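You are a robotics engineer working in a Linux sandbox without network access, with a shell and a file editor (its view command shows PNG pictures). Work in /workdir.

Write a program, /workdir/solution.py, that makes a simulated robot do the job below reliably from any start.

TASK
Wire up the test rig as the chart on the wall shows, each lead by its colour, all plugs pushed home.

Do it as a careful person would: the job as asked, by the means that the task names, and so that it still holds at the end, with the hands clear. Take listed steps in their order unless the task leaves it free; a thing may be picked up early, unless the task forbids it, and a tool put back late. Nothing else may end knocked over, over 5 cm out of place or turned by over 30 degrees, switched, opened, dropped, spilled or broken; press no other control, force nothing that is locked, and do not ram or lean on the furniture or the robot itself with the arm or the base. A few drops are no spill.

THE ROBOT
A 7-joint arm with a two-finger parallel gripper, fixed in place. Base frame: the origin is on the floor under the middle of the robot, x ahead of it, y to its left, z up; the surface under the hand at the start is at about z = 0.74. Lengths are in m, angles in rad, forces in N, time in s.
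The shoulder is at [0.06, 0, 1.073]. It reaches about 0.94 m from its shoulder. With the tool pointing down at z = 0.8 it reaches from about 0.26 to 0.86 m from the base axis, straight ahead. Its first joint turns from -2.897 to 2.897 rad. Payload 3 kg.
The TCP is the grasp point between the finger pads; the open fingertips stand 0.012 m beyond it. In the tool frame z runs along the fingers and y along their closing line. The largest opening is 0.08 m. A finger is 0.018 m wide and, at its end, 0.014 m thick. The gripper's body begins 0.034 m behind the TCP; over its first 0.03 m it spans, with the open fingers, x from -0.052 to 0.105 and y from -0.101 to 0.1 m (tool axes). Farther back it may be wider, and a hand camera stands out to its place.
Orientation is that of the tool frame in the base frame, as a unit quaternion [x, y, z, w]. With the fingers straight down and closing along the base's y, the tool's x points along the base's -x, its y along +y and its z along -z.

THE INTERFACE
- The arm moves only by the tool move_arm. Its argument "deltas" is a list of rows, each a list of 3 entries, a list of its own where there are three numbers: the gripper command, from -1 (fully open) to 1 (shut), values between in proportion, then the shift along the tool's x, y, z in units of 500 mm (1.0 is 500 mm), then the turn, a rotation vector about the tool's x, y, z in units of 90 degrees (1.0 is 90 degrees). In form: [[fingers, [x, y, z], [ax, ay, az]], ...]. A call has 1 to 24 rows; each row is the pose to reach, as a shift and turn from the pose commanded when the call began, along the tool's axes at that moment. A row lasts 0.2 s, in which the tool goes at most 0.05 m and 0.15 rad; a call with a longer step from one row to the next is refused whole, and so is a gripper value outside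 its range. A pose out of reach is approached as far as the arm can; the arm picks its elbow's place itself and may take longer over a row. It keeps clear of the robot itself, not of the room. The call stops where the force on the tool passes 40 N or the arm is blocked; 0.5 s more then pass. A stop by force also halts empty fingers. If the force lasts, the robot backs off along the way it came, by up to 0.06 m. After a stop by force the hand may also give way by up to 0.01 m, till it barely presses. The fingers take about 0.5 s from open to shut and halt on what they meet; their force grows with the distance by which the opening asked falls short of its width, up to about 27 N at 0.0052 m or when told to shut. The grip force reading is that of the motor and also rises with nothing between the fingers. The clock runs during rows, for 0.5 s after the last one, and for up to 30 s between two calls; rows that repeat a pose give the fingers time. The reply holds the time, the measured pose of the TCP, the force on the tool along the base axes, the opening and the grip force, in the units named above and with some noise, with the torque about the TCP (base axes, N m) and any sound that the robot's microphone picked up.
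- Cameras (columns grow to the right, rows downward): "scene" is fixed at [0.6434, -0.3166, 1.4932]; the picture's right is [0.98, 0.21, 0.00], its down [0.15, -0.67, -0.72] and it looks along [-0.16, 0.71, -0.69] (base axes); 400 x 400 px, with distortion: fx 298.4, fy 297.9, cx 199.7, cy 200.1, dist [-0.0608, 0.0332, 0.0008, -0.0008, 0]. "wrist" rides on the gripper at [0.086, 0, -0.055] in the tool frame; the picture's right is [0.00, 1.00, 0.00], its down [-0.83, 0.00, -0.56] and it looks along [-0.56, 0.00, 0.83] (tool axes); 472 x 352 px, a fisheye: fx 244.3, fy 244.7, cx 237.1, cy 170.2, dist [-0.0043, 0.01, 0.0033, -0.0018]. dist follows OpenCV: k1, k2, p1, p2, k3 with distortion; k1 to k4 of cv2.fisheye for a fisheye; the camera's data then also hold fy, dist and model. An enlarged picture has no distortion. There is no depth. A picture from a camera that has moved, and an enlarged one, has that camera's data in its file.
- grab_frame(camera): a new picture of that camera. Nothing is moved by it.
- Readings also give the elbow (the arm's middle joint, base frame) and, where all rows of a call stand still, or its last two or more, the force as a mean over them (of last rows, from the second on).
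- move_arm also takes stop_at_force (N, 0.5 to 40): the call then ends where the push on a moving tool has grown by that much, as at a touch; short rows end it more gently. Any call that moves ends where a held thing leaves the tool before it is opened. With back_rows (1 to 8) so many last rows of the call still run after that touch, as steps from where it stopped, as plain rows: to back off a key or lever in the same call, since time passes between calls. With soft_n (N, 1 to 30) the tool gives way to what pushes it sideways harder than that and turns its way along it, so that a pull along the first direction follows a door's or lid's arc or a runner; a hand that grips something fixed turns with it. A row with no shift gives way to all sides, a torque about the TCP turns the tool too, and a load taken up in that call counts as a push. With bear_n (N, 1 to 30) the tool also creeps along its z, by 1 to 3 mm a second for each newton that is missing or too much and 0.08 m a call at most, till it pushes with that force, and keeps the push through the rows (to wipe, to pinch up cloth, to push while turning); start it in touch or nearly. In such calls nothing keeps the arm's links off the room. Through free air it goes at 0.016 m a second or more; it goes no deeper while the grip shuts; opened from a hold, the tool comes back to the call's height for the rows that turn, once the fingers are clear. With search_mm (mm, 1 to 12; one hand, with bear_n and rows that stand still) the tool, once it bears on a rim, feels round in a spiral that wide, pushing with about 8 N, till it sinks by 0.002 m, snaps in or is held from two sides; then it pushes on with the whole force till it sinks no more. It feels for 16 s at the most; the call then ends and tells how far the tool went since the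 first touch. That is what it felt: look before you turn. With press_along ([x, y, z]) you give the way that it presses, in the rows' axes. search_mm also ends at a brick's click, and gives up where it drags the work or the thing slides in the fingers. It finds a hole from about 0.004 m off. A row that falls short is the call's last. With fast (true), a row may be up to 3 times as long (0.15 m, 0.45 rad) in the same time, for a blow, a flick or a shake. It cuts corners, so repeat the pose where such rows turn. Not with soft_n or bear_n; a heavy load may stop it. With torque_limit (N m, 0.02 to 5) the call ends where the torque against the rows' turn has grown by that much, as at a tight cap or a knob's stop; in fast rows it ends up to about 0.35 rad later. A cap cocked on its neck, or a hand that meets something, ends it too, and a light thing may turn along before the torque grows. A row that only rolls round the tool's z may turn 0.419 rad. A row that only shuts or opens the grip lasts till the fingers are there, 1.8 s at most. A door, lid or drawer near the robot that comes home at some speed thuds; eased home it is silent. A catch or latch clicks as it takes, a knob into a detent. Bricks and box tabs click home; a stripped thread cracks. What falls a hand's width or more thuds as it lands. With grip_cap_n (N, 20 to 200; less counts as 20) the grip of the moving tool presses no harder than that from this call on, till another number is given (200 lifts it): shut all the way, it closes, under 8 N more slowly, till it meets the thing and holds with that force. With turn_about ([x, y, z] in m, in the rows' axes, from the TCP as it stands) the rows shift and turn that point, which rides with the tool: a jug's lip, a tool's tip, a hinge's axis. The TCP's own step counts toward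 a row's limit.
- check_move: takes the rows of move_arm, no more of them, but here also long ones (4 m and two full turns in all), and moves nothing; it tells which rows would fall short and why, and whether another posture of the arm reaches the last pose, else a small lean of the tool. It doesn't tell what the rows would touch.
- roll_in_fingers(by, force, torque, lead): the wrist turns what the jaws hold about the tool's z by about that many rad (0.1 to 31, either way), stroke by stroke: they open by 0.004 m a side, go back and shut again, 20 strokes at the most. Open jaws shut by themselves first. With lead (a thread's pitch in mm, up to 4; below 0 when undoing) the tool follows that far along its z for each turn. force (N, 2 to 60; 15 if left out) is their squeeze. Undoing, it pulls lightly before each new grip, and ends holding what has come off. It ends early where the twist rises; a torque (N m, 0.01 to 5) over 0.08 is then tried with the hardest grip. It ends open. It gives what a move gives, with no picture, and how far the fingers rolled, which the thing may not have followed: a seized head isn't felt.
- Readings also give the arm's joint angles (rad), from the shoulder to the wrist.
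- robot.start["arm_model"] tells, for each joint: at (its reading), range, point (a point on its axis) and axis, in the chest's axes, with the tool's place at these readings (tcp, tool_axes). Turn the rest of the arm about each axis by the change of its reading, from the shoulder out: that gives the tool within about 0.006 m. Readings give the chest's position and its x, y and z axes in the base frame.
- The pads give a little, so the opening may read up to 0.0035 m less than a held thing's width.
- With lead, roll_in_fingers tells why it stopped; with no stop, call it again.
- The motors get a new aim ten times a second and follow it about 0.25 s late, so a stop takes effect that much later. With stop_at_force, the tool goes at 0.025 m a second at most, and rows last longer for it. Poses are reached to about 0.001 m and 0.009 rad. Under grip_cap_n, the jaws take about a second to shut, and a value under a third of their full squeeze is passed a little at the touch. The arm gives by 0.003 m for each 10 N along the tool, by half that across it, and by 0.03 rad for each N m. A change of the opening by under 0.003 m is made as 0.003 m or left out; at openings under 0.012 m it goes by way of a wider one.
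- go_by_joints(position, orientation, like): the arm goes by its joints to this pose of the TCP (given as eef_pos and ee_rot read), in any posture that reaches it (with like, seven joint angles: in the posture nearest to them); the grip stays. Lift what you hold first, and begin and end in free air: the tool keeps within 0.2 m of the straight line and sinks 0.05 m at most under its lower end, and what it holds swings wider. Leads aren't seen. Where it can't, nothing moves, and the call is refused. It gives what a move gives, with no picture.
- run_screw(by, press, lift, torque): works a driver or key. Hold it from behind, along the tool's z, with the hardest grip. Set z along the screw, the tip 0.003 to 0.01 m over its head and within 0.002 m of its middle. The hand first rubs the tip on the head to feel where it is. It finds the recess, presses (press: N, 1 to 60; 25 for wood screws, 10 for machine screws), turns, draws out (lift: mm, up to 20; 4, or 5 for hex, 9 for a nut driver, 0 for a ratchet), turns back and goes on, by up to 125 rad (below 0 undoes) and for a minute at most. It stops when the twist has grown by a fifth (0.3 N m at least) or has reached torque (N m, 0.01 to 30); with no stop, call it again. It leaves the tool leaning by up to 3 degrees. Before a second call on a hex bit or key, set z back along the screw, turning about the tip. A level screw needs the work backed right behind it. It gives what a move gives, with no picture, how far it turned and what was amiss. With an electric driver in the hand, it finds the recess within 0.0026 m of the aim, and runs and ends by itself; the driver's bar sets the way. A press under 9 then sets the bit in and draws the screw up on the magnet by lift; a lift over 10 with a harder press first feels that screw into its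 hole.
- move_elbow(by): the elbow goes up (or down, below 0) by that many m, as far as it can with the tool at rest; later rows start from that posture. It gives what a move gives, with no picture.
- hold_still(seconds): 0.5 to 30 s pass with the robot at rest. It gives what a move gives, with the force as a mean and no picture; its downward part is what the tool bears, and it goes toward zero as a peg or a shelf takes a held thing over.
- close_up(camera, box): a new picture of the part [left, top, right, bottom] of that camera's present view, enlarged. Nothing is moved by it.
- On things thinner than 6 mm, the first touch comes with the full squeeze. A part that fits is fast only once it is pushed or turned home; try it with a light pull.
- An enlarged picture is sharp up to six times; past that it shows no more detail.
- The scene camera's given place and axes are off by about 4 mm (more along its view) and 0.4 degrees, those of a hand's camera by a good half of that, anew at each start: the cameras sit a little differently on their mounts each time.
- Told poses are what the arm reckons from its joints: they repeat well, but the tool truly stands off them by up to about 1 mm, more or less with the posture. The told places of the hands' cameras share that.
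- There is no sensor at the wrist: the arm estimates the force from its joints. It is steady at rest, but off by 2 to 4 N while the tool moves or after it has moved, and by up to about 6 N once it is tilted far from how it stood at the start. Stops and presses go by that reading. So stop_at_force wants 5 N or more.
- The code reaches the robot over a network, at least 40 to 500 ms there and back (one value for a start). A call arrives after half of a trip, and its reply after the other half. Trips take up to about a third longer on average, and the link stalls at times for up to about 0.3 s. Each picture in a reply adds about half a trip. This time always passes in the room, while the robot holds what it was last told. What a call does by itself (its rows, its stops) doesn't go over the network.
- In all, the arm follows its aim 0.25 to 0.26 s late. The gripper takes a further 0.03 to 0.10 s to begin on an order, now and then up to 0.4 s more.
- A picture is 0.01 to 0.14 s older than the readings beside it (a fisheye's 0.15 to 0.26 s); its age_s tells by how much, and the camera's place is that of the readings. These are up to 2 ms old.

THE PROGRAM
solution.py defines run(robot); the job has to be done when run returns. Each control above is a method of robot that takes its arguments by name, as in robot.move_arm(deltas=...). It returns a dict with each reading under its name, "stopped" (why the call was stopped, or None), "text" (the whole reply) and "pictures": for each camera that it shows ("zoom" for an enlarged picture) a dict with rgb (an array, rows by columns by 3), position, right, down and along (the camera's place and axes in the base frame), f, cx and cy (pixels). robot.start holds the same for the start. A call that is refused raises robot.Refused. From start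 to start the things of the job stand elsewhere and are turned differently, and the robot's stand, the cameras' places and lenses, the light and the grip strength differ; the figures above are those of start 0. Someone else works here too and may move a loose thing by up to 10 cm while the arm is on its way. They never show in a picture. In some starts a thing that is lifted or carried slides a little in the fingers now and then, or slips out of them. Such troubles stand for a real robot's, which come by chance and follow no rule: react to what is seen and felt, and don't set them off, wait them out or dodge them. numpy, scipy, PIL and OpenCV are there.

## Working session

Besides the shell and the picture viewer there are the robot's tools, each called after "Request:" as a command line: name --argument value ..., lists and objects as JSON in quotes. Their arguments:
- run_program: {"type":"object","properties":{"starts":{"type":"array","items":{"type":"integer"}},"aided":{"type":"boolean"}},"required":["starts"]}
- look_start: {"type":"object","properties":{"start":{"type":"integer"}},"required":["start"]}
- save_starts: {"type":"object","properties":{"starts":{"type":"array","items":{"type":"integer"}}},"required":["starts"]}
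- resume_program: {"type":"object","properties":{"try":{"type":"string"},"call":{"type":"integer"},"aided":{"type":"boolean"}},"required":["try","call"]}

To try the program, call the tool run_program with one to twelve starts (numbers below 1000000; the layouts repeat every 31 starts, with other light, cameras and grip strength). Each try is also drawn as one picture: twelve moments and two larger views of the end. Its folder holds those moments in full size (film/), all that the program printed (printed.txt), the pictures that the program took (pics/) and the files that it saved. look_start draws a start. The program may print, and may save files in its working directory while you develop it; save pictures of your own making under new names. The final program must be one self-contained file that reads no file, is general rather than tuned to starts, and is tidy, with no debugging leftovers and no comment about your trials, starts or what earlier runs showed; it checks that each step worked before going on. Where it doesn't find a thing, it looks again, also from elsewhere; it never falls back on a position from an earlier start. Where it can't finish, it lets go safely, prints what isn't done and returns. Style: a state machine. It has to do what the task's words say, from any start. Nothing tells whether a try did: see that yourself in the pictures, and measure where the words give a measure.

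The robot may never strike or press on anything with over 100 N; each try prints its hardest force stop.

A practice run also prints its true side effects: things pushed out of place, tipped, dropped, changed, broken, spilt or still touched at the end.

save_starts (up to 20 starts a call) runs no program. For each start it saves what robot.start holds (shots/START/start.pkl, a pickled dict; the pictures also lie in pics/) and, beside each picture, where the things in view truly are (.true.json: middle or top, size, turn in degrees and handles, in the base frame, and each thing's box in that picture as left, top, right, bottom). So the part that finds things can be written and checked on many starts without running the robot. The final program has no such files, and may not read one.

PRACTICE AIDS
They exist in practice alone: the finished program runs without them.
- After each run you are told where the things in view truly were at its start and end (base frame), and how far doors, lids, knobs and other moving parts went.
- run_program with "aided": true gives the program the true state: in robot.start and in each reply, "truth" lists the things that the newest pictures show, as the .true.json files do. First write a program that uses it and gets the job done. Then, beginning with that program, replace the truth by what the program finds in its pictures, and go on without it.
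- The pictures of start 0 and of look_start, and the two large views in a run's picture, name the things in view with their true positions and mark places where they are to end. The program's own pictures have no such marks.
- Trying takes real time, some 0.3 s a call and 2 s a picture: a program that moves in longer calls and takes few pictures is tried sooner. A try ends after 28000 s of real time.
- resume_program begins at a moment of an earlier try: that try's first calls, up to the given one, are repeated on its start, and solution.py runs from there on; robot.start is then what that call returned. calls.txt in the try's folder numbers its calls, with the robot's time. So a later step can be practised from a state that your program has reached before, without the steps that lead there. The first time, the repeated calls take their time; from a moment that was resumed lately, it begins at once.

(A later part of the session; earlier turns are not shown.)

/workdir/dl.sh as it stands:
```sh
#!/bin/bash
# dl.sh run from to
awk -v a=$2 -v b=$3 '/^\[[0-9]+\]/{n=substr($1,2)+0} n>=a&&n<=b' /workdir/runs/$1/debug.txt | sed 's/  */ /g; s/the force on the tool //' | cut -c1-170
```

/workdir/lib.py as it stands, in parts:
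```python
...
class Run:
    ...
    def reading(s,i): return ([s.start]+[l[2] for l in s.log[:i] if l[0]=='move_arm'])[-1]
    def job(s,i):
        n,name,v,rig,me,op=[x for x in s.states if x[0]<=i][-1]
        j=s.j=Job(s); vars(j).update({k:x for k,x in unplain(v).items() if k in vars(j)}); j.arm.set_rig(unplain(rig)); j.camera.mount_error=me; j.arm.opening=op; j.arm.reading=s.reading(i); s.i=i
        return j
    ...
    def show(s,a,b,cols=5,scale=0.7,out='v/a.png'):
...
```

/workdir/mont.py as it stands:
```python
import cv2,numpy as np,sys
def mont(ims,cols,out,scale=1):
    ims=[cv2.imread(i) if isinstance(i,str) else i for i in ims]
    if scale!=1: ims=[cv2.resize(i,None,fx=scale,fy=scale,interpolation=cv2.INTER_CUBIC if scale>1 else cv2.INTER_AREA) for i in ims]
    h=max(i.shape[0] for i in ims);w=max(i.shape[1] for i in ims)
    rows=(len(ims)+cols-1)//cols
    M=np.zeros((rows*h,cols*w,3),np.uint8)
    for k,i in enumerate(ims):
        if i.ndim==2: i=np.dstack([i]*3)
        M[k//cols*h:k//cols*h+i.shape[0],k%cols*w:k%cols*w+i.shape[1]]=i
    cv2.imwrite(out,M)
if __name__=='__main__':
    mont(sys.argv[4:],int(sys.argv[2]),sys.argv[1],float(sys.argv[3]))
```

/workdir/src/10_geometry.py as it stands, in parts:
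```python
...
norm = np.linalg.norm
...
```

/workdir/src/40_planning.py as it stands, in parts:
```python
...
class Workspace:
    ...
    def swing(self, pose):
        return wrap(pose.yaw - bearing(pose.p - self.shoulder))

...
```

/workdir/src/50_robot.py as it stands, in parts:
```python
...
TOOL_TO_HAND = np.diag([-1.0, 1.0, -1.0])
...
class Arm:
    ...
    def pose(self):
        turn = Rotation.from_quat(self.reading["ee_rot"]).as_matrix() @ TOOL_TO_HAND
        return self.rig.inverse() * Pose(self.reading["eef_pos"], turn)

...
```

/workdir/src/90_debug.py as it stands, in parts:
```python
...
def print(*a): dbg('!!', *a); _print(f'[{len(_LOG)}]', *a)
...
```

Request:
run_program --starts '[47,57,48,49,50,51,53,56]'

```text
start 47: the program ran to its end; ended at 1037 s after 624 calls; force stops 0; side effects: none; picture: runs/027_start47/film.png
truly, at the start (base frame, m): green lead middle [0.326, 0.579, 0.742]; green plug middle [0.408, 0.648, 0.745], turned -64.0 degrees; green plug middle [0.431, 0.602, 0.745], turned -64.0 degrees; purple lead middle [0.336, 0.417, 0.742]; purple plug middle [0.378, 0.516, 0.745], turned -37.0 degrees; purple plug middle [0.419, 0.484, 0.745], turned -37.0 degrees; orange lead middle [0.521, 0.359, 0.742]; orange plug middle [0.545, 0.452, 0.745], turned -12.0 degrees; orange plug middle [0.596, 0.442, 0.745], turned -12.0 degrees; red lead middle [0.531, 0.281, 0.742]; red plug middle [0.576, 0.377, 0.745], turned -39.0 degrees; red plug middle [0.617, 0.345, 0.745], turned -39.0 degrees; yellow lead middle [0.623, 0.277, 0.742]; yellow plug middle [0.651, 0.382, 0.745], turned -34.0 degrees; yellow plug middle [0.693, 0.352, 0.745], turned -35.0 degrees; blue lead middle [0.632, 0.108, 0.742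]
truly, at the end (base frame, m): green lead middle [0.458, 0.48, 0.751]; green plug middle [0.479, 0.599, 0.763], turned -45.0 degrees; green plug middle [0.578, 0.5, 0.763], turned -45.0 degrees; purple lead middle [0.357, 0.576, 0.751]; purple plug middle [0.406, 0.673, 0.763], turned -45.0 degrees; purple plug middle [0.451, 0.628, 0.763], turned -45.0 degrees; orange lead middle [0.603, 0.339, 0.752]; orange plug middle [0.634, 0.443, 0.763], turned -45.0 degrees; orange plug middle [0.731, 0.347, 0.763], turned -45.0 degrees; red lead middle [0.496, 0.439, 0.752]; red plug middle [0.528, 0.55, 0.763], turned -45.0 degrees; red plug middle [0.606, 0.472, 0.763], turned -45.0 degrees; yellow lead middle [0.656, 0.28, 0.751]; yellow plug middle [0.682, 0.395, 0.763], turned -45.0 degrees; yellow plug middle [0.759, 0.319, 0.763], turned -45.0 degrees; blue lead middle [0.799, 0.136, 0.751]
[429] white lead: the plug didn't come up in good order
[452] white lead: the plug didn't come up in good order
[492] white lead: the plug didn't come up in good order
[518] white lead: the plug didn't come up in good order
[557] white lead: the plug didn't come up in good order
[624] All plugs are home.
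t=1037 real=1210 cpu=62 calls=624

start 57: the program ran to its end; ended at 648 s after 529 calls; force stops 0; side effects: none; picture: runs/027_start57/film.png
truly, at the start (base frame, m): green lead middle [0.2, 0.528, 0.742]; green plug middle [0.287, 0.592, 0.745], turned -67.0 degrees; green plug middle [0.303, 0.552, 0.745], turned -62.0 degrees; purple lead middle [0.282, 0.437, 0.743]; purple plug middle [0.357, 0.513, 0.746], turned -58.0 degrees; purple plug middle [0.385, 0.47, 0.745], turned -59.0 degrees; orange lead middle [0.374, 0.53, 0.742]; orange plug middle [0.47, 0.579, 0.745], turned -77.0 degrees; orange plug middle [0.48, 0.528, 0.745], turned -78.0 degrees; red lead middle [0.505, 0.379, 0.742]; red plug middle [0.522, 0.484, 0.745], turned -23.0 degrees; red plug middle [0.57, 0.463, 0.745], turned -23.0 degrees; yellow lead middle [0.578, 0.314, 0.742]; yellow plug middle [0.662, 0.38, 0.745], turned -66.0 degrees; yellow plug middle [0.683, 0.333, 0.745], turned -66.0 degrees; blue lead middle [0.567, 0.213, 0.742]
truly, at the end (base frame, m): green lead middle [0.422, 0.516, 0.753]; green plug middle [0.444, 0.635, 0.763], turned -45.0 degrees; green plug middle [0.543, 0.536, 0.763], turned -45.0 degrees; purple lead middle [0.319, 0.613, 0.752]; purple plug middle [0.37, 0.708, 0.763], turned -45.0 degrees; purple plug middle [0.416, 0.663, 0.763], turned -45.0 degrees; orange lead middle [0.577, 0.361, 0.753]; orange plug middle [0.599, 0.479, 0.763], turned -45.0 degrees; orange plug middle [0.695, 0.382, 0.763], turned -45.0 degrees; red lead middle [0.46, 0.475, 0.753]; red plug middle [0.493, 0.585, 0.763], turned -45.0 degrees; red plug middle [0.571, 0.507, 0.764], turned -45.0 degrees; yellow lead middle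 [0.614, 0.321, 0.751]; yellow plug middle [0.647, 0.43, 0.763], turned -45.0 degrees; yellow plug middle [0.723, 0.354, 0.763], turned -45.0 degrees; blue lead middle [0.763, 0.172, 0.752]
[85] purple lead: a plug isn't home
[427] white lead: the fingers can't get at the plug
[432] white lead: the fingers didn't get the cord alone
[441] white lead: the fingers didn't get the cord alone
[529] All plugs are home.
t=648 real=860 cpu=55 calls=529

start 48: the program ran to its end; ended at 686 s after 484 calls; force stops 0; side effects: none; picture: runs/027_start48/film.png
truly, at the start (base frame, m): green lead middle [0.218, 0.504, 0.742]; green plug middle [0.247, 0.607, 0.745], turned -29.0 degrees; green plug middle [0.292, 0.582, 0.745], turned -30.0 degrees; purple lead middle [0.328, 0.403, 0.742]; purple plug middle [0.37, 0.502, 0.745], turned -37.0 degrees; purple plug middle [0.411, 0.471, 0.745], turned -37.0 degrees; orange lead middle [0.457, 0.385, 0.742]; orange plug middle [0.547, 0.441, 0.745], turned -72.0 degrees; orange plug middle [0.563, 0.393, 0.745], turned -70.0 degrees; red lead middle [0.422, 0.313, 0.744]; red plug middle [0.502, 0.391, 0.746], turned -55.0 degrees; red plug middle [0.523, 0.334, 0.745], turned -61.0 degrees; yellow lead middle [0.51, 0.282, 0.742]; yellow plug middle [0.6, 0.339, 0.745], turned -72.0 degrees; yellow plug middle [0.616, 0.29, 0.745], turned -72.0 degrees; blue lead middle [0.573, 0.073, 0.742]
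truly, at the end (base frame, m): green lead middle [0.387, 0.48, 0.752]; green plug middle [0.409, 0.599, 0.763], turned -45.0 degrees; green plug middle [0.507, 0.5, 0.763], turned -45.0 degrees; purple lead middle [0.284, 0.578, 0.752]; purple plug middle [0.335, 0.673, 0.763], turned -45.0 degrees; purple plug middle [0.38, 0.628, 0.763], turned -45.0 degrees; orange lead middle [0.542, 0.325, 0.753]; orange plug middle [0.564, 0.443, 0.763], turned -45.0 degrees; orange plug middle [0.66, 0.347, 0.763], turned -45.0 degrees; red lead middle [0.425, 0.439, 0.752]; red plug middle [0.457, 0.55, 0.763], turned -45.0 degrees; red plug middle [0.535, 0.472, 0.763], turned -45.0 degrees; yellow lead middle [0.578, 0.286, 0.751]; yellow plug middle [0.612, 0.395, 0.763], turned -45.0 degrees; yellow plug middle [0.688, 0.319, 0.763], turned -45.0 degrees; blue lead middle [0.729, 0.135, 0.753]
[484] All plugs are home.
t=686 real=845 cpu=50 calls=484

start 49: the program ran to its end; ended at 652 s after 497 calls; force stops 0; side effects: none; picture: runs/027_start49/film.png
truly, at the start (base frame, m): green lead middle [0.256, 0.565, 0.742]; green plug middle [0.322, 0.649, 0.745], turned -52.0 degrees; green plug middle [0.354, 0.608, 0.745], turned -52.0 degrees; purple lead middle [0.362, 0.361, 0.745]; purple plug middle [0.392, 0.464, 0.746], turned -30.0 degrees; purple plug middle [0.437, 0.437, 0.745], turned -31.0 degrees; orange lead middle [0.394, 0.446, 0.742]; orange plug middle [0.438, 0.543, 0.745], turned -39.0 degrees; orange plug middle [0.479, 0.51, 0.745], turned -39.0 degrees; red lead middle [0.427, 0.324, 0.742]; red plug middle [0.507, 0.394, 0.745], turned -63.0 degrees; red plug middle [0.531, 0.347, 0.745], turned -63.0 degrees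; yellow lead middle [0.546, 0.25, 0.742]; yellow plug middle [0.621, 0.327, 0.745], turned -59.0 degrees; yellow plug middle [0.648, 0.282, 0.745], turned -59.0 degrees; blue lead middle [0.694, 0.132, 0.742]
truly, at the end (base frame, m): green lead middle [0.388, 0.48, 0.751]; green plug middle [0.408, 0.599, 0.763], turned -45.0 degrees; green plug middle [0.507, 0.5, 0.763], turned -45.0 degrees; purple lead middle [0.283, 0.578, 0.751]; purple plug middle [0.335, 0.673, 0.763], turned -45.0 degrees; purple plug middle [0.38, 0.628, 0.763], turned -45.0 degrees; orange lead middle [0.541, 0.325, 0.752]; orange plug middle [0.563, 0.443, 0.763], turned -45.0 degrees; orange plug middle [0.66, 0.347, 0.763], turned -45.0 degrees; red lead middle [0.424, 0.44, 0.752]; red plug middle [0.457, 0.55, 0.763], turned -45.0 degrees; red plug middle [0.535, 0.472, 0.763], turned -45.0 degrees; yellow lead middle [0.579, 0.285, 0.752]; yellow plug middle [0.612, 0.395, 0.763], turned -45.0 degrees; yellow plug middle [0.688, 0.319, 0.763], turned -45.0 degrees; blue lead middle [0.729, 0.136, 0.752]
[497] All plugs are home.
t=652 real=837 cpu=52 calls=497

start 50: the program ran to its end; ended at 863 s after 593 calls; force stops 0; side effects: none; picture: runs/027_start50/film.png
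truly, at the start (base frame, m): green lead middle [0.278, 0.468, 0.743]; green plug middle [0.309, 0.57, 0.745], turned -36.0 degrees; green plug middle [0.362, 0.54, 0.746], turned -32.0 degrees; purple lead middle [0.286, 0.272, 0.742]; purple plug middle [0.31, 0.376, 0.745], turned -27.0 degrees; purple plug middle [0.356, 0.353, 0.745], turned -27.0 degrees; orange lead middle [0.315, 0.449, 0.743]; orange plug middle [0.401, 0.513, 0.745], turned -70.0 degrees; orange plug middle [0.42, 0.464, 0.745], turned -64.0 degrees; red lead middle [0.412, 0.226, 0.742]; red plug middle [0.421, 0.332, 0.745], turned -19.0 degrees; red plug middle [0.471, 0.315, 0.745], turned -19.0 degrees; yellow lead middle [0.481, 0.253, 0.742]; yellow plug middle [0.523, 0.355, 0.745], turned -58.0 degrees; yellow plug middle [0.551, 0.311, 0.745], turned -58.0 degrees; blue lead middle [0.648, 0.123, 0.743]
truly, at the end (base frame, m): green lead middle [0.353, 0.444, 0.753]; green plug middle [0.373, 0.564, 0.763], turned -45.0 degrees; green plug middle [0.472, 0.465, 0.763], turned -45.0 degrees; purple lead middle [0.248, 0.544, 0.752]; purple plug middle [0.3, 0.638, 0.763], turned -45.0 degrees; purple plug middle [0.345, 0.592, 0.763], turned -45.0 degrees; orange lead middle [0.505, 0.291, 0.752]; orange plug middle [0.528, 0.408, 0.763], turned -44.0 degrees; orange plug middle [0.624, 0.312, 0.763], turned -45.0 degrees; red lead middle [0.39, 0.404, 0.751]; red plug middle [0.422, 0.514, 0.763], turned -45.0 degrees; red plug middle [0.5, 0.436, 0.763], turned -45.0 degrees; yellow lead middle [0.563, 0.238, 0.751]; yellow plug middle [0.576, 0.36, 0.763], turned -45.0 degrees; yellow plug middle [0.653, 0.283, 0.763], turned -45.0 degrees; blue lead middle [0.694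, 0.101, 0.751]
[327] red lead: the plug didn't go in
[344] white lead: the fingers can't get at the plug
[373] red lead: the fingers didn't get the plug alone
[441] red lead: row 1 steps farther than a row can; nothing moved
[592] All plugs are home.
t=863 real=1122 cpu=60 calls=592

start 51: the program ran to its end; ended at 688 s after 488 calls; force stops 0; side effects: none; picture: runs/027_start51/film.png
truly, at the start (base frame, m): green lead middle [0.274, 0.554, 0.742]; green plug middle [0.276, 0.661, 0.745], turned -16.0 degrees; green plug middle [0.327, 0.648, 0.745], turned -15.0 degrees; purple lead middle [0.257, 0.484, 0.744]; purple plug middle [0.348, 0.541, 0.746], turned -72.0 degrees; purple plug middle [0.366, 0.489, 0.745], turned -75.0 degrees; orange lead middle [0.452, 0.38, 0.742]; orange plug middle [0.511, 0.47, 0.745], turned -48.0 degrees; orange plug middle [0.546, 0.431, 0.745], turned -48.0 degrees; red lead middle [0.421, 0.255, 0.742]; red plug middle [0.48, 0.344, 0.745], turned -47.0 degrees; red plug middle [0.515, 0.306, 0.745], turned -47.0 degrees; yellow lead middle [0.616, 0.209, 0.742]; yellow plug middle [0.669, 0.302, 0.745], turned -44.0 degrees; yellow plug middle [0.706, 0.266, 0.745], turned -44.0 degrees; blue lead middle [0.678, 0.14, 0.742]
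truly, at the end (base frame, m): green lead middle [0.388, 0.48, 0.752]; green plug middle [0.409, 0.599, 0.763], turned -45.0 degrees; green plug middle [0.507, 0.5, 0.763], turned -45.0 degrees; purple lead middle [0.284, 0.578, 0.752]; purple plug middle [0.335, 0.673, 0.763], turned -45.0 degrees; purple plug middle [0.38, 0.628, 0.763], turned -45.0 degrees; orange lead middle [0.542, 0.325, 0.753]; orange plug middle [0.564, 0.443, 0.763], turned -45.0 degrees; orange plug middle [0.66, 0.347, 0.763], turned -45.0 degrees; red lead middle [0.425, 0.439, 0.752]; red plug middle [0.457, 0.549, 0.763], turned -45.0 degrees; red plug middle [0.535, 0.471, 0.763], turned -45.0 degrees; yellow lead middle [0.578, 0.286, 0.751]; yellow plug middle [0.612, 0.395, 0.763], turned -45.0 degrees; yellow plug middle [0.688, 0.319, 0.763], turned -45.0 degrees; blue lead middle [0.717, 0.153, 0.752]
[339] red lead: the plug didn't go in
[488] All plugs are home.
t=688 real=866 cpu=48 calls=488

start 53: the program ran to its end; ended at 828 s after 590 calls; force stops 0; side effects: none; picture: runs/027_start53/film.png
truly, at the start (base frame, m): green lead middle [0.284, 0.513, 0.742]; green plug middle [0.295, 0.62, 0.745], turned -20.0 degrees; green plug middle [0.344, 0.602, 0.745], turned -20.0 degrees; purple lead middle [0.356, 0.358, 0.743]; purple plug middle [0.369, 0.465, 0.745], turned -20.0 degrees; purple plug middle [0.413, 0.447, 0.746], turned -18.0 degrees; orange lead middle [0.412, 0.362, 0.743]; orange plug middle [0.476, 0.447, 0.745], turned -51.0 degrees; orange plug middle [0.509, 0.407, 0.745], turned -52.0 degrees; red lead middle [0.469, 0.378, 0.744]; red plug middle [0.555, 0.432, 0.745], turned -69.0 degrees; red plug middle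 [0.574, 0.384, 0.745], turned -68.0 degrees; yellow lead middle [0.516, 0.18, 0.742]; yellow plug middle [0.574, 0.27, 0.745], turned -47.0 degrees; yellow plug middle [0.61, 0.232, 0.745], turned -47.0 degrees; blue lead middle [0.552, 0.079, 0.742]
truly, at the end (base frame, m): green lead middle [0.423, 0.444, 0.752]; green plug middle [0.444, 0.564, 0.763], turned -45.0 degrees; green plug middle [0.543, 0.465, 0.763], turned -46.0 degrees; purple lead middle [0.321, 0.54, 0.752]; purple plug middle [0.37, 0.637, 0.763], turned -44.0 degrees; purple plug middle [0.416, 0.592, 0.763], turned -45.0 degrees; orange lead middle [0.577, 0.29, 0.753]; orange plug middle [0.599, 0.408, 0.763], turned -45.0 degrees; orange plug middle [0.695, 0.312, 0.763], turned -45.0 degrees; red lead middle [0.456, 0.412, 0.752]; red plug middle [0.493, 0.514, 0.763], turned -45.0 degrees; red plug middle [0.571, 0.436, 0.763], turned -45.0 degrees; yellow lead middle [0.614, 0.25, 0.752]; yellow plug middle [0.647, 0.36, 0.763], turned -45.0 degrees; yellow plug middle [0.723, 0.283, 0.763], turned -45.0 degrees; blue lead middle [0.765, 0.099, 0.753]
[190] yellow lead: the plug didn't go in
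[524] blue lead: the plug didn't come up in good order
[590] All plugs are home.
t=828 real=1128 cpu=62 calls=590

start 56: the program ran to its end; ended at 744 s after 479 calls; force stops 0; side effects: none; picture: runs/027_start56/film.png
truly, at the start (base frame, m): green lead middle [0.25, 0.623, 0.742]; green plug middle [0.278, 0.727, 0.745], turned -29.0 degrees; green plug middle [0.323, 0.702, 0.745], turned -29.0 degrees; purple lead middle [0.406, 0.465, 0.742]; purple plug middle [0.455, 0.561, 0.745], turned -41.0 degrees; purple plug middle [0.494, 0.527, 0.745], turned -41.0 degrees; orange lead middle [0.482, 0.402, 0.742]; orange plug middle [0.526, 0.501, 0.745], turned -36.0 degrees; orange plug middle [0.565, 0.467, 0.745], turned -38.0 degrees; red lead middle [0.411, 0.327, 0.744]; red plug middle [0.45, 0.429, 0.745], turned -34.0 degrees; red plug middle [0.488, 0.398, 0.746], turned -31.0 degrees; yellow lead middle [0.505, 0.337, 0.742]; yellow plug middle [0.593, 0.404, 0.745], turned -81.0 degrees; yellow plug middle [0.601, 0.353, 0.745], turned -81.0 degrees; blue lead middle [0.577, 0.176, 0.742]
truly, at the end (base frame, m): green lead middle [0.388, 0.551, 0.751]; green plug middle [0.408, 0.67, 0.763], turned -45.0 degrees; green plug middle [0.507, 0.571, 0.763], turned -45.0 degrees; purple lead middle [0.284, 0.649, 0.751]; purple plug middle [0.335, 0.744, 0.763], turned -45.0 degrees; purple plug middle [0.38, 0.698, 0.763], turned -45.0 degrees; orange lead middle [0.542, 0.396, 0.751]; orange plug middle [0.563, 0.514, 0.763], turned -45.0 degrees; orange plug middle [0.66, 0.418, 0.763], turned -45.0 degrees; red lead middle [0.426, 0.509, 0.752]; red plug middle [0.457, 0.62, 0.763], turned -45.0 degrees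; red plug middle [0.535, 0.542, 0.763], turned -45.0 degrees; yellow lead middle [0.591, 0.347, 0.752]; yellow plug middle [0.612, 0.466, 0.763], turned -45.0 degrees; yellow plug middle [0.688, 0.389, 0.763], turned -45.0 degrees; blue lead middle [0.729, 0.206, 0.753]
[479] All plugs are home.
t=744 real=888 cpu=51 calls=479
```

```bash
cd /workdir && grep -h -B7 "didn't come up" runs/027_start47/debug.txt | sed 's/  */ /g' | cut -c1-150 | grep -v "^\[" | head -24; echo; ./dl.sh 027_start50 430 446; for s in 50 51 53; do echo == $s; grep -h -B9 "didn't go in" runs/027_start$s/debug.txt | sed 's/  */ /g; s/the force on the tool //' | cut -c1-150; done; ./dl.sh 027_start57 68 85
```

```text
 grasp [-214.8 -357.8 16.2] [-97.1 18. 0. ] hold [ 2.1 0. -12.4] [ 0. -17.9 0. ] gap 4.0 cost 10
 fit 425 white [-215.3 -363.8 5. ] [-97.1 -0.2 -0. ] m=0.92 d [ 0.2 0.2 -0. ] [ 0. -0.2 0. ]
 hold [ 2. 0. -12.8] [ 0. -17.9 0. ] w 0.0122
 fit 429 white [-215.4 -363.8 42.2] [-97.1 -0.5 0.1] m=0.52 d [ 0.3 -0.2 0.2] [ 0. -0.4 0. ]
 fit 429 white [-215.7 -366.6 41.5] [-97.1 0. 0.1] m=0.52 d [ 8.2 -0.2 -0.4] [ 0. 0.2 -0. ]
!! white lead: the plug didn't come up in good order
--
 grasp [-197.5 -293.2 16.2] [-83.4 18. 0. ] hold [ 2.3 0. -12. ] [ 0. -17.8 0. ] gap 2.0 cost 15
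 fit 447 white [-196.8 -298.2 5.5] [-82.8 -0.1 5.4] m=0.89 d [-0.8 0.1 -0. ] [ 0.6 -0.3 -0. ]
 hold [ 2.2 0. -12.2] [ 0. -17.8 0. ] w 0.0122
 fit 452 white [-197.3 -298.6 41.9] [-83.5 -0.1 -0.1] m=0.47 d [-0.5 -0.3 -0.2] [ 0. -0.4 0. ]
 fit 452 white [-197.3 -298.2 42.1] [-83.5 -1.3 -0.1] m=0.48 d [ 4.1 -0.3 0. ] [ 0. -1.6 0. ]
!! white lead: the plug didn't come up in good order
--
 grasp [-240.9 -250.6 16.2] [-95.5 18. 0. ] hold [ 2.1 0. -12.4] [ 0. -17.9 0. ] gap 4.0 cost 10
 fit 484 white [-241.5 -256.2 5. ] [-95.5 -0.3 -0. ] m=0.93 d [-0.3 0. -0. ] [-0. -0.3 0. ]
 hold [ 2.3 0. -12. ] [ 0. -17.9 0. ] w 0.0122
 fit 492 white [-241.9 -256.9 42.3] [-95.5 -0.3 -0. ] m=0.51 d [ 0.1 -0.1 0. ] [ 0. -0.7 0. ]
 fit 492 white [-242.1 -259.6 41.6] [-95.5 0.1 -0. ] m=0.51 d [ 7.8 -0.1 -0.6] [ 0. -0.3 -0. ]
!! white lead: the plug didn't come up in good order
--
 grasp [-209.2 -272. 16.2] [-77.5 18. 0. ] hold [ 2.4 0. -11.7] [ 0. -17.8 0. ] gap 4.0 cost 9
 fit 510 white [-207.5 -276.9 5.8] [-77. -0.1 5.1] m=0.92 d [-0.7 0.6 -0. ] [ 0.5 -0.4 -0. ]
 hold [ 2.5 0. -11.5] [ 0. -17.8 0. ] w 0.0122

[435] t=637 lay_aside
!! red lead: row 1 steps farther than a row can; nothing moved
[441] t=659 survey
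[445] t=663 choose
 -> red [-149.6 170.7 5.5] [18.9 0.2 0. ] m=0.91 socket 3 aside None under set() []
[445] t=663 inspect
 plug red [-150.7 170.5 6.2] [18.5 0.5 -1.2] m=0.92
 grasp [-152.6 169.9 14.4] [18.5 0. 0. ] hold [ 2. 0. -8.2] [0. 0.5 0. ] gap 4.0 cost 7
== 50
[319] t=470 push
 mv 320 [-64.7 179.9 50.6] [1.5 0.9 0.4] F [0.4 1.3 0.4] w 0.0172 []
 mv 321 [-64.7 179.9 50.6] [1.5 0.9 0.4] F [0.6 1.2 0.3] w 0.0172 []
 mv 322 [-63.8 179. 50.5] [1.5 0.9 0.4] F [0.4 1.6 0.6] w 0.0172 []
 mv 323 [-62.6 178.2 51.5] [1.5 0.8 0.3] F [-0.4 1.6 -0.3] w 0.0172 []
 mv 324 [-62.6 178.2 51.5] [1.6 0.9 0.3] F [-0.4 1.7 -0.3] w 0.0172 []
 mv 325 [-60.9 178.2 51.3] [1.6 0.9 0.3] F [ 0.9 1.1 -0.2] w 0.0172 []
 mv 326 [-60. 176.8 52.5] [1.2 1.1 0.5] F [ 1.8 2.5 -0.9] w 0.0172 []
 mv 327 [-60. 176.8 52.4] [1.2 1.1 0.5] F [ 1.7 2.5 -1.1] w 0.0172 []
!! red lead: the plug didn't go in
== 51
 fit 331 red [-219.3 81.4 41.9] [-5.1 -1.2 0. ] m=0.95 d [ 0.4 -0.1 -0. ] [-0. -1.2 0. ]
 hold [ 2.1 -0.1 -9.7] [-0. -1.1 0. ] w 0.017
[331] t=474 carry
 fit 334 red [-39.5 180.9 22.8] [ 0.2 5.8 -0.2] m=0.89 d [-0.6 -0.2 -0.1] [-0. 5.9 -0. ]
 hold [ 1.5 -0.3 -9.9] [-0. 4.8 -0. ] w 0.017
 hole home [-12.7 181.2 33. ] [ 0. -4.8 0. ]
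[337] t=483 push
 mv 338 [-18.5 181. 34.6] [ 0.3 -5.2 0.1] F [-4.1 -2.3 2.6] w 0.0167 stopped in row 9: changed by as much as was aske []
 mv 339 [-18.5 180.9 34.6] [ 0.4 -5. 0.1] F [-5.8 -2.5 4.7] w 0.0167 []
!! red lead: the plug didn't go in
== 53
 fit 183 yellow [-107.9 -127.8 41.6] [-50.6 -1. 0.3] m=0.96 d [ 0.2 -0.7 -0.1] [ 0. -1. -0.]
 hold [ 1.7 -0.7 -8.2] [ 0. -1. -0.] w 0.0172
[183] t=261 carry
 fit 186 yellow [ -42. -144.8 23.3] [0.1 6.2 0.1] m=0.80 d [-2.6 0.5 -0.4] [ 0. 6.5 -0. ]
 hold [-0.9 -0.1 -8.6] [ 0. 5.5 -0. ] w 0.0172
 hole home [ -10.2 -144.9 31.3] [-0. -5.5 0. ]
[188] t=268 push
 mv 189 [ -15.6 -145.6 31.2] [ 0. -6.1 0.2] F [-1.1 -3. 1.3] w 0.0172 stopped in row 9: changed by as much as was aske []
 mv 190 [ -15.6 -145.5 31.2] [-0.1 -5.9 -0.2] F [ 0.6 -5.4 0.1] w 0.0172 []
!! yellow lead: the plug didn't go in
[68] t=84 carry
 fit 71 purple [-39.9 354.8 22.1] [ 0. 0.5 -0.3] m=0.91 d [ 0.6 0.1 -0.1] [-0. 0.4 0. ]
 hold [ 2.8 0.5 -11. ] [-0. -3.2 -0. ] w 0.0102
 hole home [-15.4 354.6 33.6] [ 0. 3.2 -0. ]
[74] t=91 push
 mv 75 [-15.8 355.4 33.3] [-0.2 2.4 -0.1] F [-23. -5.6 6.7] w 0.0102 ['heard: snap']
 mv 76 [-15.9 355.3 33.2] [-0.1 2.9 0.2] F [-3.5 0.3 1. ] w 0.0102 []
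[76] t=95 release
 fit 79 purple [-14.3 355.7 23. ] [-0.1 -0. 0. ] m=0.93 d [-2.3 0.7 -0. ] [-0.1 -0. 0. ]
 fit 81 purple [-13.3 355.4 23. ] [-0. -0. 0.] m=0.93 d [-1.3 0.4 -0. ] [-0. -0. 0.]
 fit 83 purple [-13.9 355.4 23. ] [-0.1 0. -0. ] m=0.87 d [-1.9 0.4 -0. ] [-0.1 0. -0. ]
 fit 85 purple [-13.8 355.5 23. ] [-0. -0. 0.] m=0.85 d [-1.8 0.5 -0. ] [-0. -0. 0.]
!! purple lead: a plug isn't home
[85] t=101 inspect
 plug purple [-12.3 355.9 20.3] [-0.2 0.6 3.7] m=0.93
 grasp [-15.6 355.9 27.6] [-0.2 6. 0. ] hold [ 2.5 0. -7.7] [ 0. -5.4 0. ] gap 4.0 cost 7
```

```bash
cd /workdir && rm -f v/a.png; python3 - <<'E'
from lib import *
np.set_printoptions(precision=2,suppress=True,linewidth=170)
r=Run('027_start50'); j=r.job(319)
print([ (np.round(x['range'],2).tolist()) for x in (r.start['arm_model']['joints'] if 'joints' in r.start['arm_model'] else [])])
key=[k for k in r.start if 'joint' in k][0]
for i in list(range(30,300,30))+list(range(300,330))+list(range(430,442)):
    n,kw,x=r.log[i]
    if n=='move_arm' and not 320<i<326:
        j.arm.reading=x; p=j.arm.pose
        print(i+1,len(kw['deltas']),np.round(p.p*1000),np.round(np.degrees([p.yaw,p.pitch])),np.array(x[key]),[l[:110] for l in x['text'].splitlines() if ':' not in l[:16]][:2])
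r=Run('027_start47'); r.show([425,429,452,492],0,4,0.7)
E
```

```text
[]
31 3 [-100.  -40.  373.] [ 0. 46.] [-0.12 -0.35  0.74  2.47  1.24  0.32 -1.19] ["joints allow a turn about the tool's z of: [3.316, -4.189]"]
61 13 [-371.  125.   95.] [-90.   0.] [-0.02 -0.59  1.44  3.03  1.27  0.62  0.97] ["out of reach, approached as far as the arm can: row 8 (row 8: the arm would meet the robot's body; short by 0.", "joints allow a turn about the tool's z of: [0.0, -4.538]"]
121 7 [ -9. 128.  92.] [-26.  -6.] [ 0.18  0.77  0.75  1.84 -0.59  0.88  0.9 ] ["joints allow a turn about the tool's z of: [2.094, -4.712]"]
151 4 [ 44. 133. 105.] [50. 11.] [ 0.    0.97  0.96  1.77 -0.9   0.77 -0.33] ["joints allow a turn about the tool's z of: [3.491, -3.316]"]
181 4 [-244.  398.   45.] [ 5. -0.] [ 0.55  0.68  0.84  2.29 -0.99  0.6   1.29] ["joints allow a turn about the tool's z of: [1.92, -5.061]"]
211 2 [-220.  239.   15.] [-86.  -0.] [ 1.22  0.43 -0.03  2.54  0.09  0.18  1.81] ["joints allow a turn about the tool's z of: [1.047, -6.283]"]
241 11 [-301. -118.  149.] [-90.  -0.] [ 0.49 -0.14 -0.25  2.79 -0.07  0.48  1.08] ["joints allow a turn about the tool's z of: [1.047, -5.411]"]
271 1 [ -15. -355.   33.] [-0.  5.] [ 2.68 -1.31 -2.17  1.27 -1.08  1.02 -0.18] ["joints allow a turn about the tool's z of: [2.269, -3.491]"]
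304 8 [-198.  207.   93.] [17. -6.] [ 2.86 -0.87 -1.85  2.4  -1.11  0.98  0.75] ["joints allow a turn about the tool's z of: [1.222, -4.363]"]
306 4 [-243.  193.   44.] [16.  0.] [ 2.81 -0.88 -1.97  2.55 -1.43  0.8   0.96] ["joints allow a turn about the tool's z of: [1.047, -4.538]"]
308 11 [-242.  193.   14.] [16. -0.] [ 2.78 -1.11 -1.99  2.51 -1.6   0.96  1.  ] ["joints allow a turn about the tool's z of: [1.047, -4.538]"]
309 2 [-242.  193.   14.] [16.  0.] [ 2.79 -1.1  -1.99  2.51 -1.61  0.96  1.01] ["joints allow a turn about the tool's z of: [1.047, -4.538]"]
310 2 [-242.  193.   14.] [16.  0.] [ 2.79 -1.1  -1.99  2.51 -1.61  0.96  1.01] ["joints allow a turn about the tool's z of: [1.047, -4.538]"]
311 1 [-243.  194.   14.] [16. -0.] [ 2.78 -1.11 -1.99  2.51 -1.6   0.95  1.  ] ["joints allow a turn about the tool's z of: [1.047, -4.538]"]
312 4 [-243.  193.   50.] [16. -0.] [ 2.71 -1.06 -1.88  2.55 -1.5   0.98  0.96] ["joints allow a turn about the tool's z of: [1.047, -4.538]"]
314 12 [-67. 181.  52.] [2. 1.] [ 2.85 -1.72 -1.66  2.02 -1.76  1.54  0.93] ['out of reach, approached as far as the arm can: row 10 (row 10: joint 1, 2 at its end (1 is at the shoulder); ', "joints allow a turn about the tool's z of: [1.047, -4.538]"]
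315 3 [-67. 181.  52.] [2. 1.] [ 2.85 -1.72 -1.66  2.03 -1.76  1.54  0.93] ['out of reach, approached as far as the arm can: row 1 (row 1: joint 1, 2 at its end (1 is at the shoulder); sh', "joints allow a turn about the tool's z of: [1.047, -4.538]"]
317 4 [-67. 182.  52.] [2. 1.] [ 2.85 -1.72 -1.66  2.03 -1.76  1.54  0.93] ['out of reach, approached as far as the arm can: row 1 (row 1: joint 1, 2 at its end (1 is at the shoulder); sh', "joints allow a turn about the tool's z of: [1.047, -4.538]"]
318 4 [-67. 182.  52.] [2. 1.] [ 2.85 -1.72 -1.66  2.03 -1.76  1.54  0.93] ['out of reach, approached as far as the arm can: row 1 (row 1: joint 1, 2 at its end (1 is at the shoulder); sh', "joints allow a turn about the tool's z of: [1.047, -4.538]"]
319 4 [-67. 182.  52.] [2. 1.] [ 2.85 -1.72 -1.66  2.03 -1.76  1.54  0.93] ['out of reach, approached as far as the arm can: row 1 (row 1: joint 1, 2 at its end (1 is at the shoulder); sh', "joints allow a turn about the tool's z of: [1.047, -4.538]"]
320 24 [-65. 180.  51.] [1. 1.] [ 2.86 -1.72 -1.67  2.02 -1.76  1.54  0.93] ['out of reach, approached as far as the arm can: row 3 (row 3: joint 1, 2 at its end (1 is at the shoulder); sh', "joints allow a turn about the tool's z of: [1.047, -4.538]"]
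321 9 [-65. 180.  51.] [1. 1.] [ 2.86 -1.72 -1.67  2.02 -1.76  1.54  0.93] ['out of reach, approached as far as the arm can: row 1 (row 1: joint 1, 2 at its end (1 is at the shoulder); sh', "joints allow a turn about the tool's z of: [1.047, -4.538]"]
327 1 [-60. 177.  52.] [1. 1.] [ 2.86 -1.72 -1.66  2.01 -1.75  1.53  0.93] ["joints allow a turn about the tool's z of: [0.0, 0.0]"]
328 10 [-85. 178.  52.] [1. 1.] [ 2.85 -1.47 -1.79  2.09 -1.59  1.31  0.98] ["joints allow a turn about the tool's z of: [1.047, -4.538]"]
329 1 [-85. 178.  52.] [1. 1.] [ 2.85 -1.47 -1.79  2.09 -1.6   1.31  0.98] ["joints allow a turn about the tool's z of: [1.047, -4.538]"]
330 2 [-82. 180.  51.] [0. 0.] [ 2.86 -1.53 -1.76  2.07 -1.63  1.39  0.99] ["joints allow a turn about the tool's z of: [1.047, -4.538]"]
431 11 [-243.  244.   14.] [36. -0.] [ 2.81 -1.42 -1.9   2.47 -1.73  1.25  0.73] ["joints allow a turn about the tool's z of: [1.396, -4.363]"]
432 2 [-244.  243.   14.] [36. -0.] [ 2.81 -1.42 -1.9   2.47 -1.74  1.25  0.73] ["joints allow a turn about the tool's z of: [1.396, -4.363]"]
433 2 [-243.  244.   14.] [36. -0.] [ 2.81 -1.42 -1.9   2.47 -1.73  1.25  0.72] ["joints allow a turn about the tool's z of: [1.396, -4.363]"]
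434 2 [-244.  243.   14.] [36. -0.] [ 2.81 -1.42 -1.9   2.47 -1.73  1.25  0.73] ["joints allow a turn about the tool's z of: [1.396, -4.363]"]
435 1 [-244.  244.   14.] [36.  0.] [ 2.81 -1.42 -1.9   2.47 -1.74  1.24  0.72] ["joints allow a turn about the tool's z of: [1.396, -4.363]"]
436 24 [-306.   95.  150.] [90. -0.] [ 2.07 -1.43 -1.47  2.83 -1.43  1.47 -0.59] ["out of reach, approached as far as the arm can: row 20 (row 20: the arm would meet the robot's body; short by ", "joints allow a turn about the tool's z of: [2.618, -2.967]"]
437 24 [-306.   95.   78.] [90. -0.] [ 2.45 -0.18 -1.81  2.91 -0.77  0.26 -0.96] ["joints allow a turn about the tool's z of: [3.491, 0.0]"]
438 22 [-306.   95.   17.] [90. -0.] [ 2.55 -0.75 -2.1   2.73 -1.61  0.64 -0.43] ["joints allow a turn about the tool's z of: [2.443, -3.142]"]
439 1 [-306.   95.   17.] [90. -0.] [ 2.55 -0.75 -2.1   2.73 -1.61  0.64 -0.43] ["joints allow a turn about the tool's z of: [2.443, -3.142]"]
440 4 [-306.   95.   62.] [90. -0.] [ 2.36 -0.64 -1.86  2.81 -1.4   0.63 -0.56] ["joints allow a turn about the tool's z of: [2.967, -2.967]"]
441 3 [-306.   94.  150.] [90.  0.] [ 1.78 -0.56 -1.14  2.9  -0.86  0.69 -0.92] ["joints allow a turn about the tool's z of: [4.014, -2.967]"]
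442 14 [-104.    1.  303.] [ -0. -17.] [ 1.73  0.34 -1.18  1.91  0.24  1.41 -0.33] ["joints allow a turn about the tool's z of: [2.967, -3.491]"]
```

View /workdir/v/a.png

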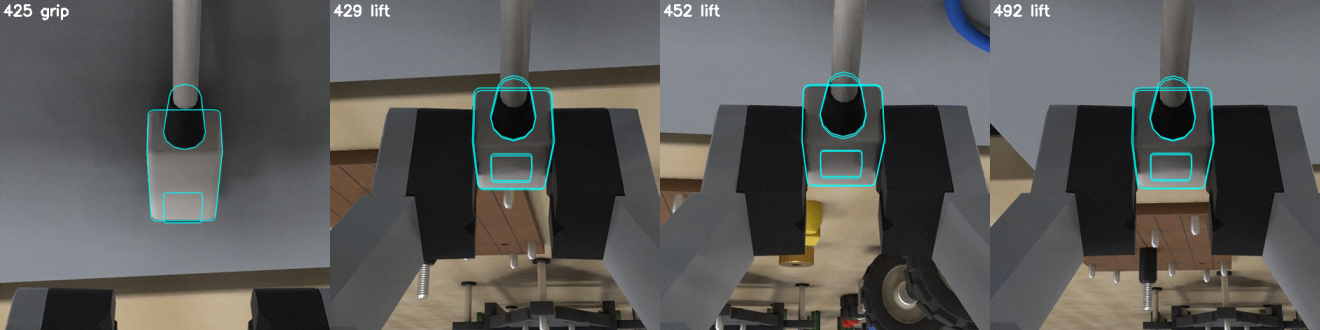

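```bash
cd /workdir && cat > posture.py <<'E'
from lib import *
import re
for d in sorted(x for b in sys.argv[1:] for x in glob.glob(f'runs/{b}_*')):
    r=Run(d[5:]); j=r.job(100); key=[k for k in r.start if 'joint' in k][0]
    J=np.array([r.reading(x[0])[key] for x in r.states if x[1]=='choose'])
    out=[]
    for i,(n,kw,x) in enumerate(r.log):
        m=re.search(r'\(row \d+: (.{22}).*?short by ([0-9.]+)',x['text']) if n=='move_arm' else None
        if m and float(m[2])>0.002: out.append(f"{i+1}:{[s for s in r.states if s[0]<=i][-1][1]}:{m[1][:16]}:{m[2]}")
    print(d[5:],np.round(j.arm.space.shoulder[:2],2),'j1',np.round([J[:,0].min(),J[:,0].max()],1),'j3',np.round([J[:,2].min(),J[:,2].max()],1),len(out),out[:3])
print(key)
E
python3 posture.py 021 026 027
```

```text
021_start29 [-0.71  0.07] j1 [-0.2  0.2] j3 [-0.4  0.1] 0 []
021_start30 [-0.73  0.02] j1 [0.3 0.7] j3 [0.  0.6] 0 []
021_start31 [-0.68  0.07] j1 [-1.6 -1.4] j3 [1.8 2. ] 0 []
021_start33 [-0.73  0.07] j1 [0.4 0.8] j3 [-0.2  0.3] 0 []
021_start35 [-0.73 -0.03] j1 [0.4 0.8] j3 [0.  0.5] 0 []
021_start36 [-0.68  0.12] j1 [-0.3  0.8] j3 [-0.3  1. ] 0 []
021_start37 [-0.68  0.07] j1 [-0.2  0.2] j3 [0.6 1.1] 0 []
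021_start38 [-0.68  0.07] j1 [0.2 0.6] j3 [0.1 0.5] 0 []
021_start39 [-0.68 -0.03] j1 [0.2 0.5] j3 [0.4 0.7] 0 []
021_start40 [-0.68 -0.03] j1 [0.1 1.2] j3 [-0.4  0.8] 0 []
021_start41 [-0.73  0.02] j1 [0.5 0.6] j3 [0.2 0.4] 0 []
021_start42 [-0.73 -0.03] j1 [0.6 1. ] j3 [-0.2  0.3] 0 []
026_start32 [-0.68 -0.08] j1 [1.  1.8] j3 [-1.  -0.1] 0 []
026_start34 [-0.63  0.07] j1 [-1.4 -1.3] j3 [1.7 1.9] 1 ['117:lay_aside:the arm would me:0.015']
026_start43 [-0.73 -0.03] j1 [0.4 0.8] j3 [0.1 0.5] 0 []
026_start44 [-0.68 -0.03] j1 [0.1 0.8] j3 [-0.   0.9] 0 []
026_start46 [-0.68 -0.08] j1 [0.9 1.5] j3 [-0.7  0. ] 0 []
026_start47 [-0.73  0.12] j1 [0.3 0.5] j3 [0.2 0.4] 0 []
026_start52 [-0.68  0.13] j1 [-1.7  0.7] j3 [-0.1  2.1] 0 []
026_start54 [-0.63 -0.03] j1 [-1.2  0.1] j3 [0.7 1.9] 1 ['178:lay_aside:the arm would me:0.008']
026_start55 [-0.68  0.12] j1 [-1.7 -1.5] j3 [1.7 2.2] 0 []
026_start57 [-0.73  0.07] j1 [0.3 0.4] j3 [0.3 0.5] 0 []
027_start47 [-0.73  0.12] j1 [0.2 0.7] j3 [-0.1  0.5] 0 []
027_start48 [-0.68  0.07] j1 [-0.2  0.1] j3 [0.7 1.1] 0 []
027_start49 [-0.68  0.07] j1 [-1.6 -1.4] j3 [1.7 2.1] 0 []
027_start50 [-0.63  0.07] j1 [-1.3  2.6] j3 [-1.7  1.7] 18 ['61:lay_aside:the arm would me:0.017', '63:lay_aside:the arm would me:0.014', '244:lay_aside:the arm would me:0.012']
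027_start51 [-0.68  0.07] j1 [-0.2  0.5] j3 [0.1 1. ] 0 []
027_start53 [-0.68  0.12] j1 [-1.6  0.1] j3 [0.6 2. ] 0 []
027_start56 [-0.73  0.02] j1 [0.6 1. ] j3 [-0.3  0.2] 0 []
027_start57 [-0.73  0.07] j1 [0.1 0.3] j3 [0.4 0.8] 0 []
joint angles
```

```bash
cd /workdir && python3 - <<'E'
from lib import *
import re
np.set_printoptions(precision=3,suppress=True,linewidth=170)
rows=[]
for d in ('026_start34','026_start54','027_start50','019_start19','019_start23'):
    r=Run(d); j=r.job(100); S=j.arm.space.shoulder
    for i,(n,kw,x) in enumerate(r.log):
        if n!='move_arm' or i<33: continue
        j.arm.reading=r.reading(i); p0=j.arm.pose
        m=re.search(r'\(row (\d+): the arm would.*?short by ([0-9.]+)',x['text'])
        P=[p0(TOOL_TO_HAND@np.array(row[1])*0.5) for row in kw['deltas']]
        if m:
            j.arm.reading=x; k=int(m[1])-1
            print(d,i+1,'short: r,z',np.round([norm((P[k]-S)[:2]),P[k][2]],3),'got',np.round([norm((j.arm.pose.p-S)[:2]),j.arm.pose.p[2]],3),'swing',round(j.arm.space.swing(j.arm.pose),2),x['joint angles'][3]); P=P[:k]
        rows+=[(norm((p-S)[:2]),p[2]) for p in P]
rows=np.array(rows)
for z in np.arange(0,0.2,0.02):
    s=rows[(rows[:,1]>=z)&(rows[:,1]<z+.02)]; print(round(z,2),round(s[:,0].min(),3),end=' | ')
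E
```

```text
026_start34 117 short: r,z [0.277 0.064] got [0.282 0.077] swing 1.09 3.033
026_start54 178 short: r,z [0.247 0.015] got [0.247 0.023] swing -1.85 2.904
027_start50 61 short: r,z [0.256 0.079] got [0.262 0.095] swing -1.78 3.032
027_start50 63 short: r,z [0.262 0.11 ] got [0.262 0.096] swing -1.78 3.032
027_start50 244 short: r,z [0.276 0.095] got [0.28  0.105] swing -1.2 3.033
027_start50 245 short: r,z [0.275 0.087] got [0.28  0.105] swing -1.21 3.033
027_start50 436 short: r,z [0.309 0.149] got [0.323 0.15 ] swing 1.5 2.833
027_start50 506 short: r,z [0.254 0.015] got [0.255 0.023] swing 1.21 2.89
027_start50 509 short: r,z [0.328 0.14 ] got [0.31  0.123] swing 1.03 2.918
019_start19 57 short: r,z [0.256 0.079] got [0.263 0.097] swing -1.78 3.032
019_start19 59 short: r,z [0.263 0.112] got [0.263 0.097] swing -1.78 3.032
019_start23 103 short: r,z [0.28  0.123] got [0.29  0.136] swing 1.33 3.0
0.0 0.254 | 0.02 0.247 | 0.04 0.247 | 0.06 0.247 | 0.08 0.262 | 0.1 0.268 | 0.12 0.278 | 0.14 0.28 | 0.16 0.29 | 0.18 0.29 | 
```

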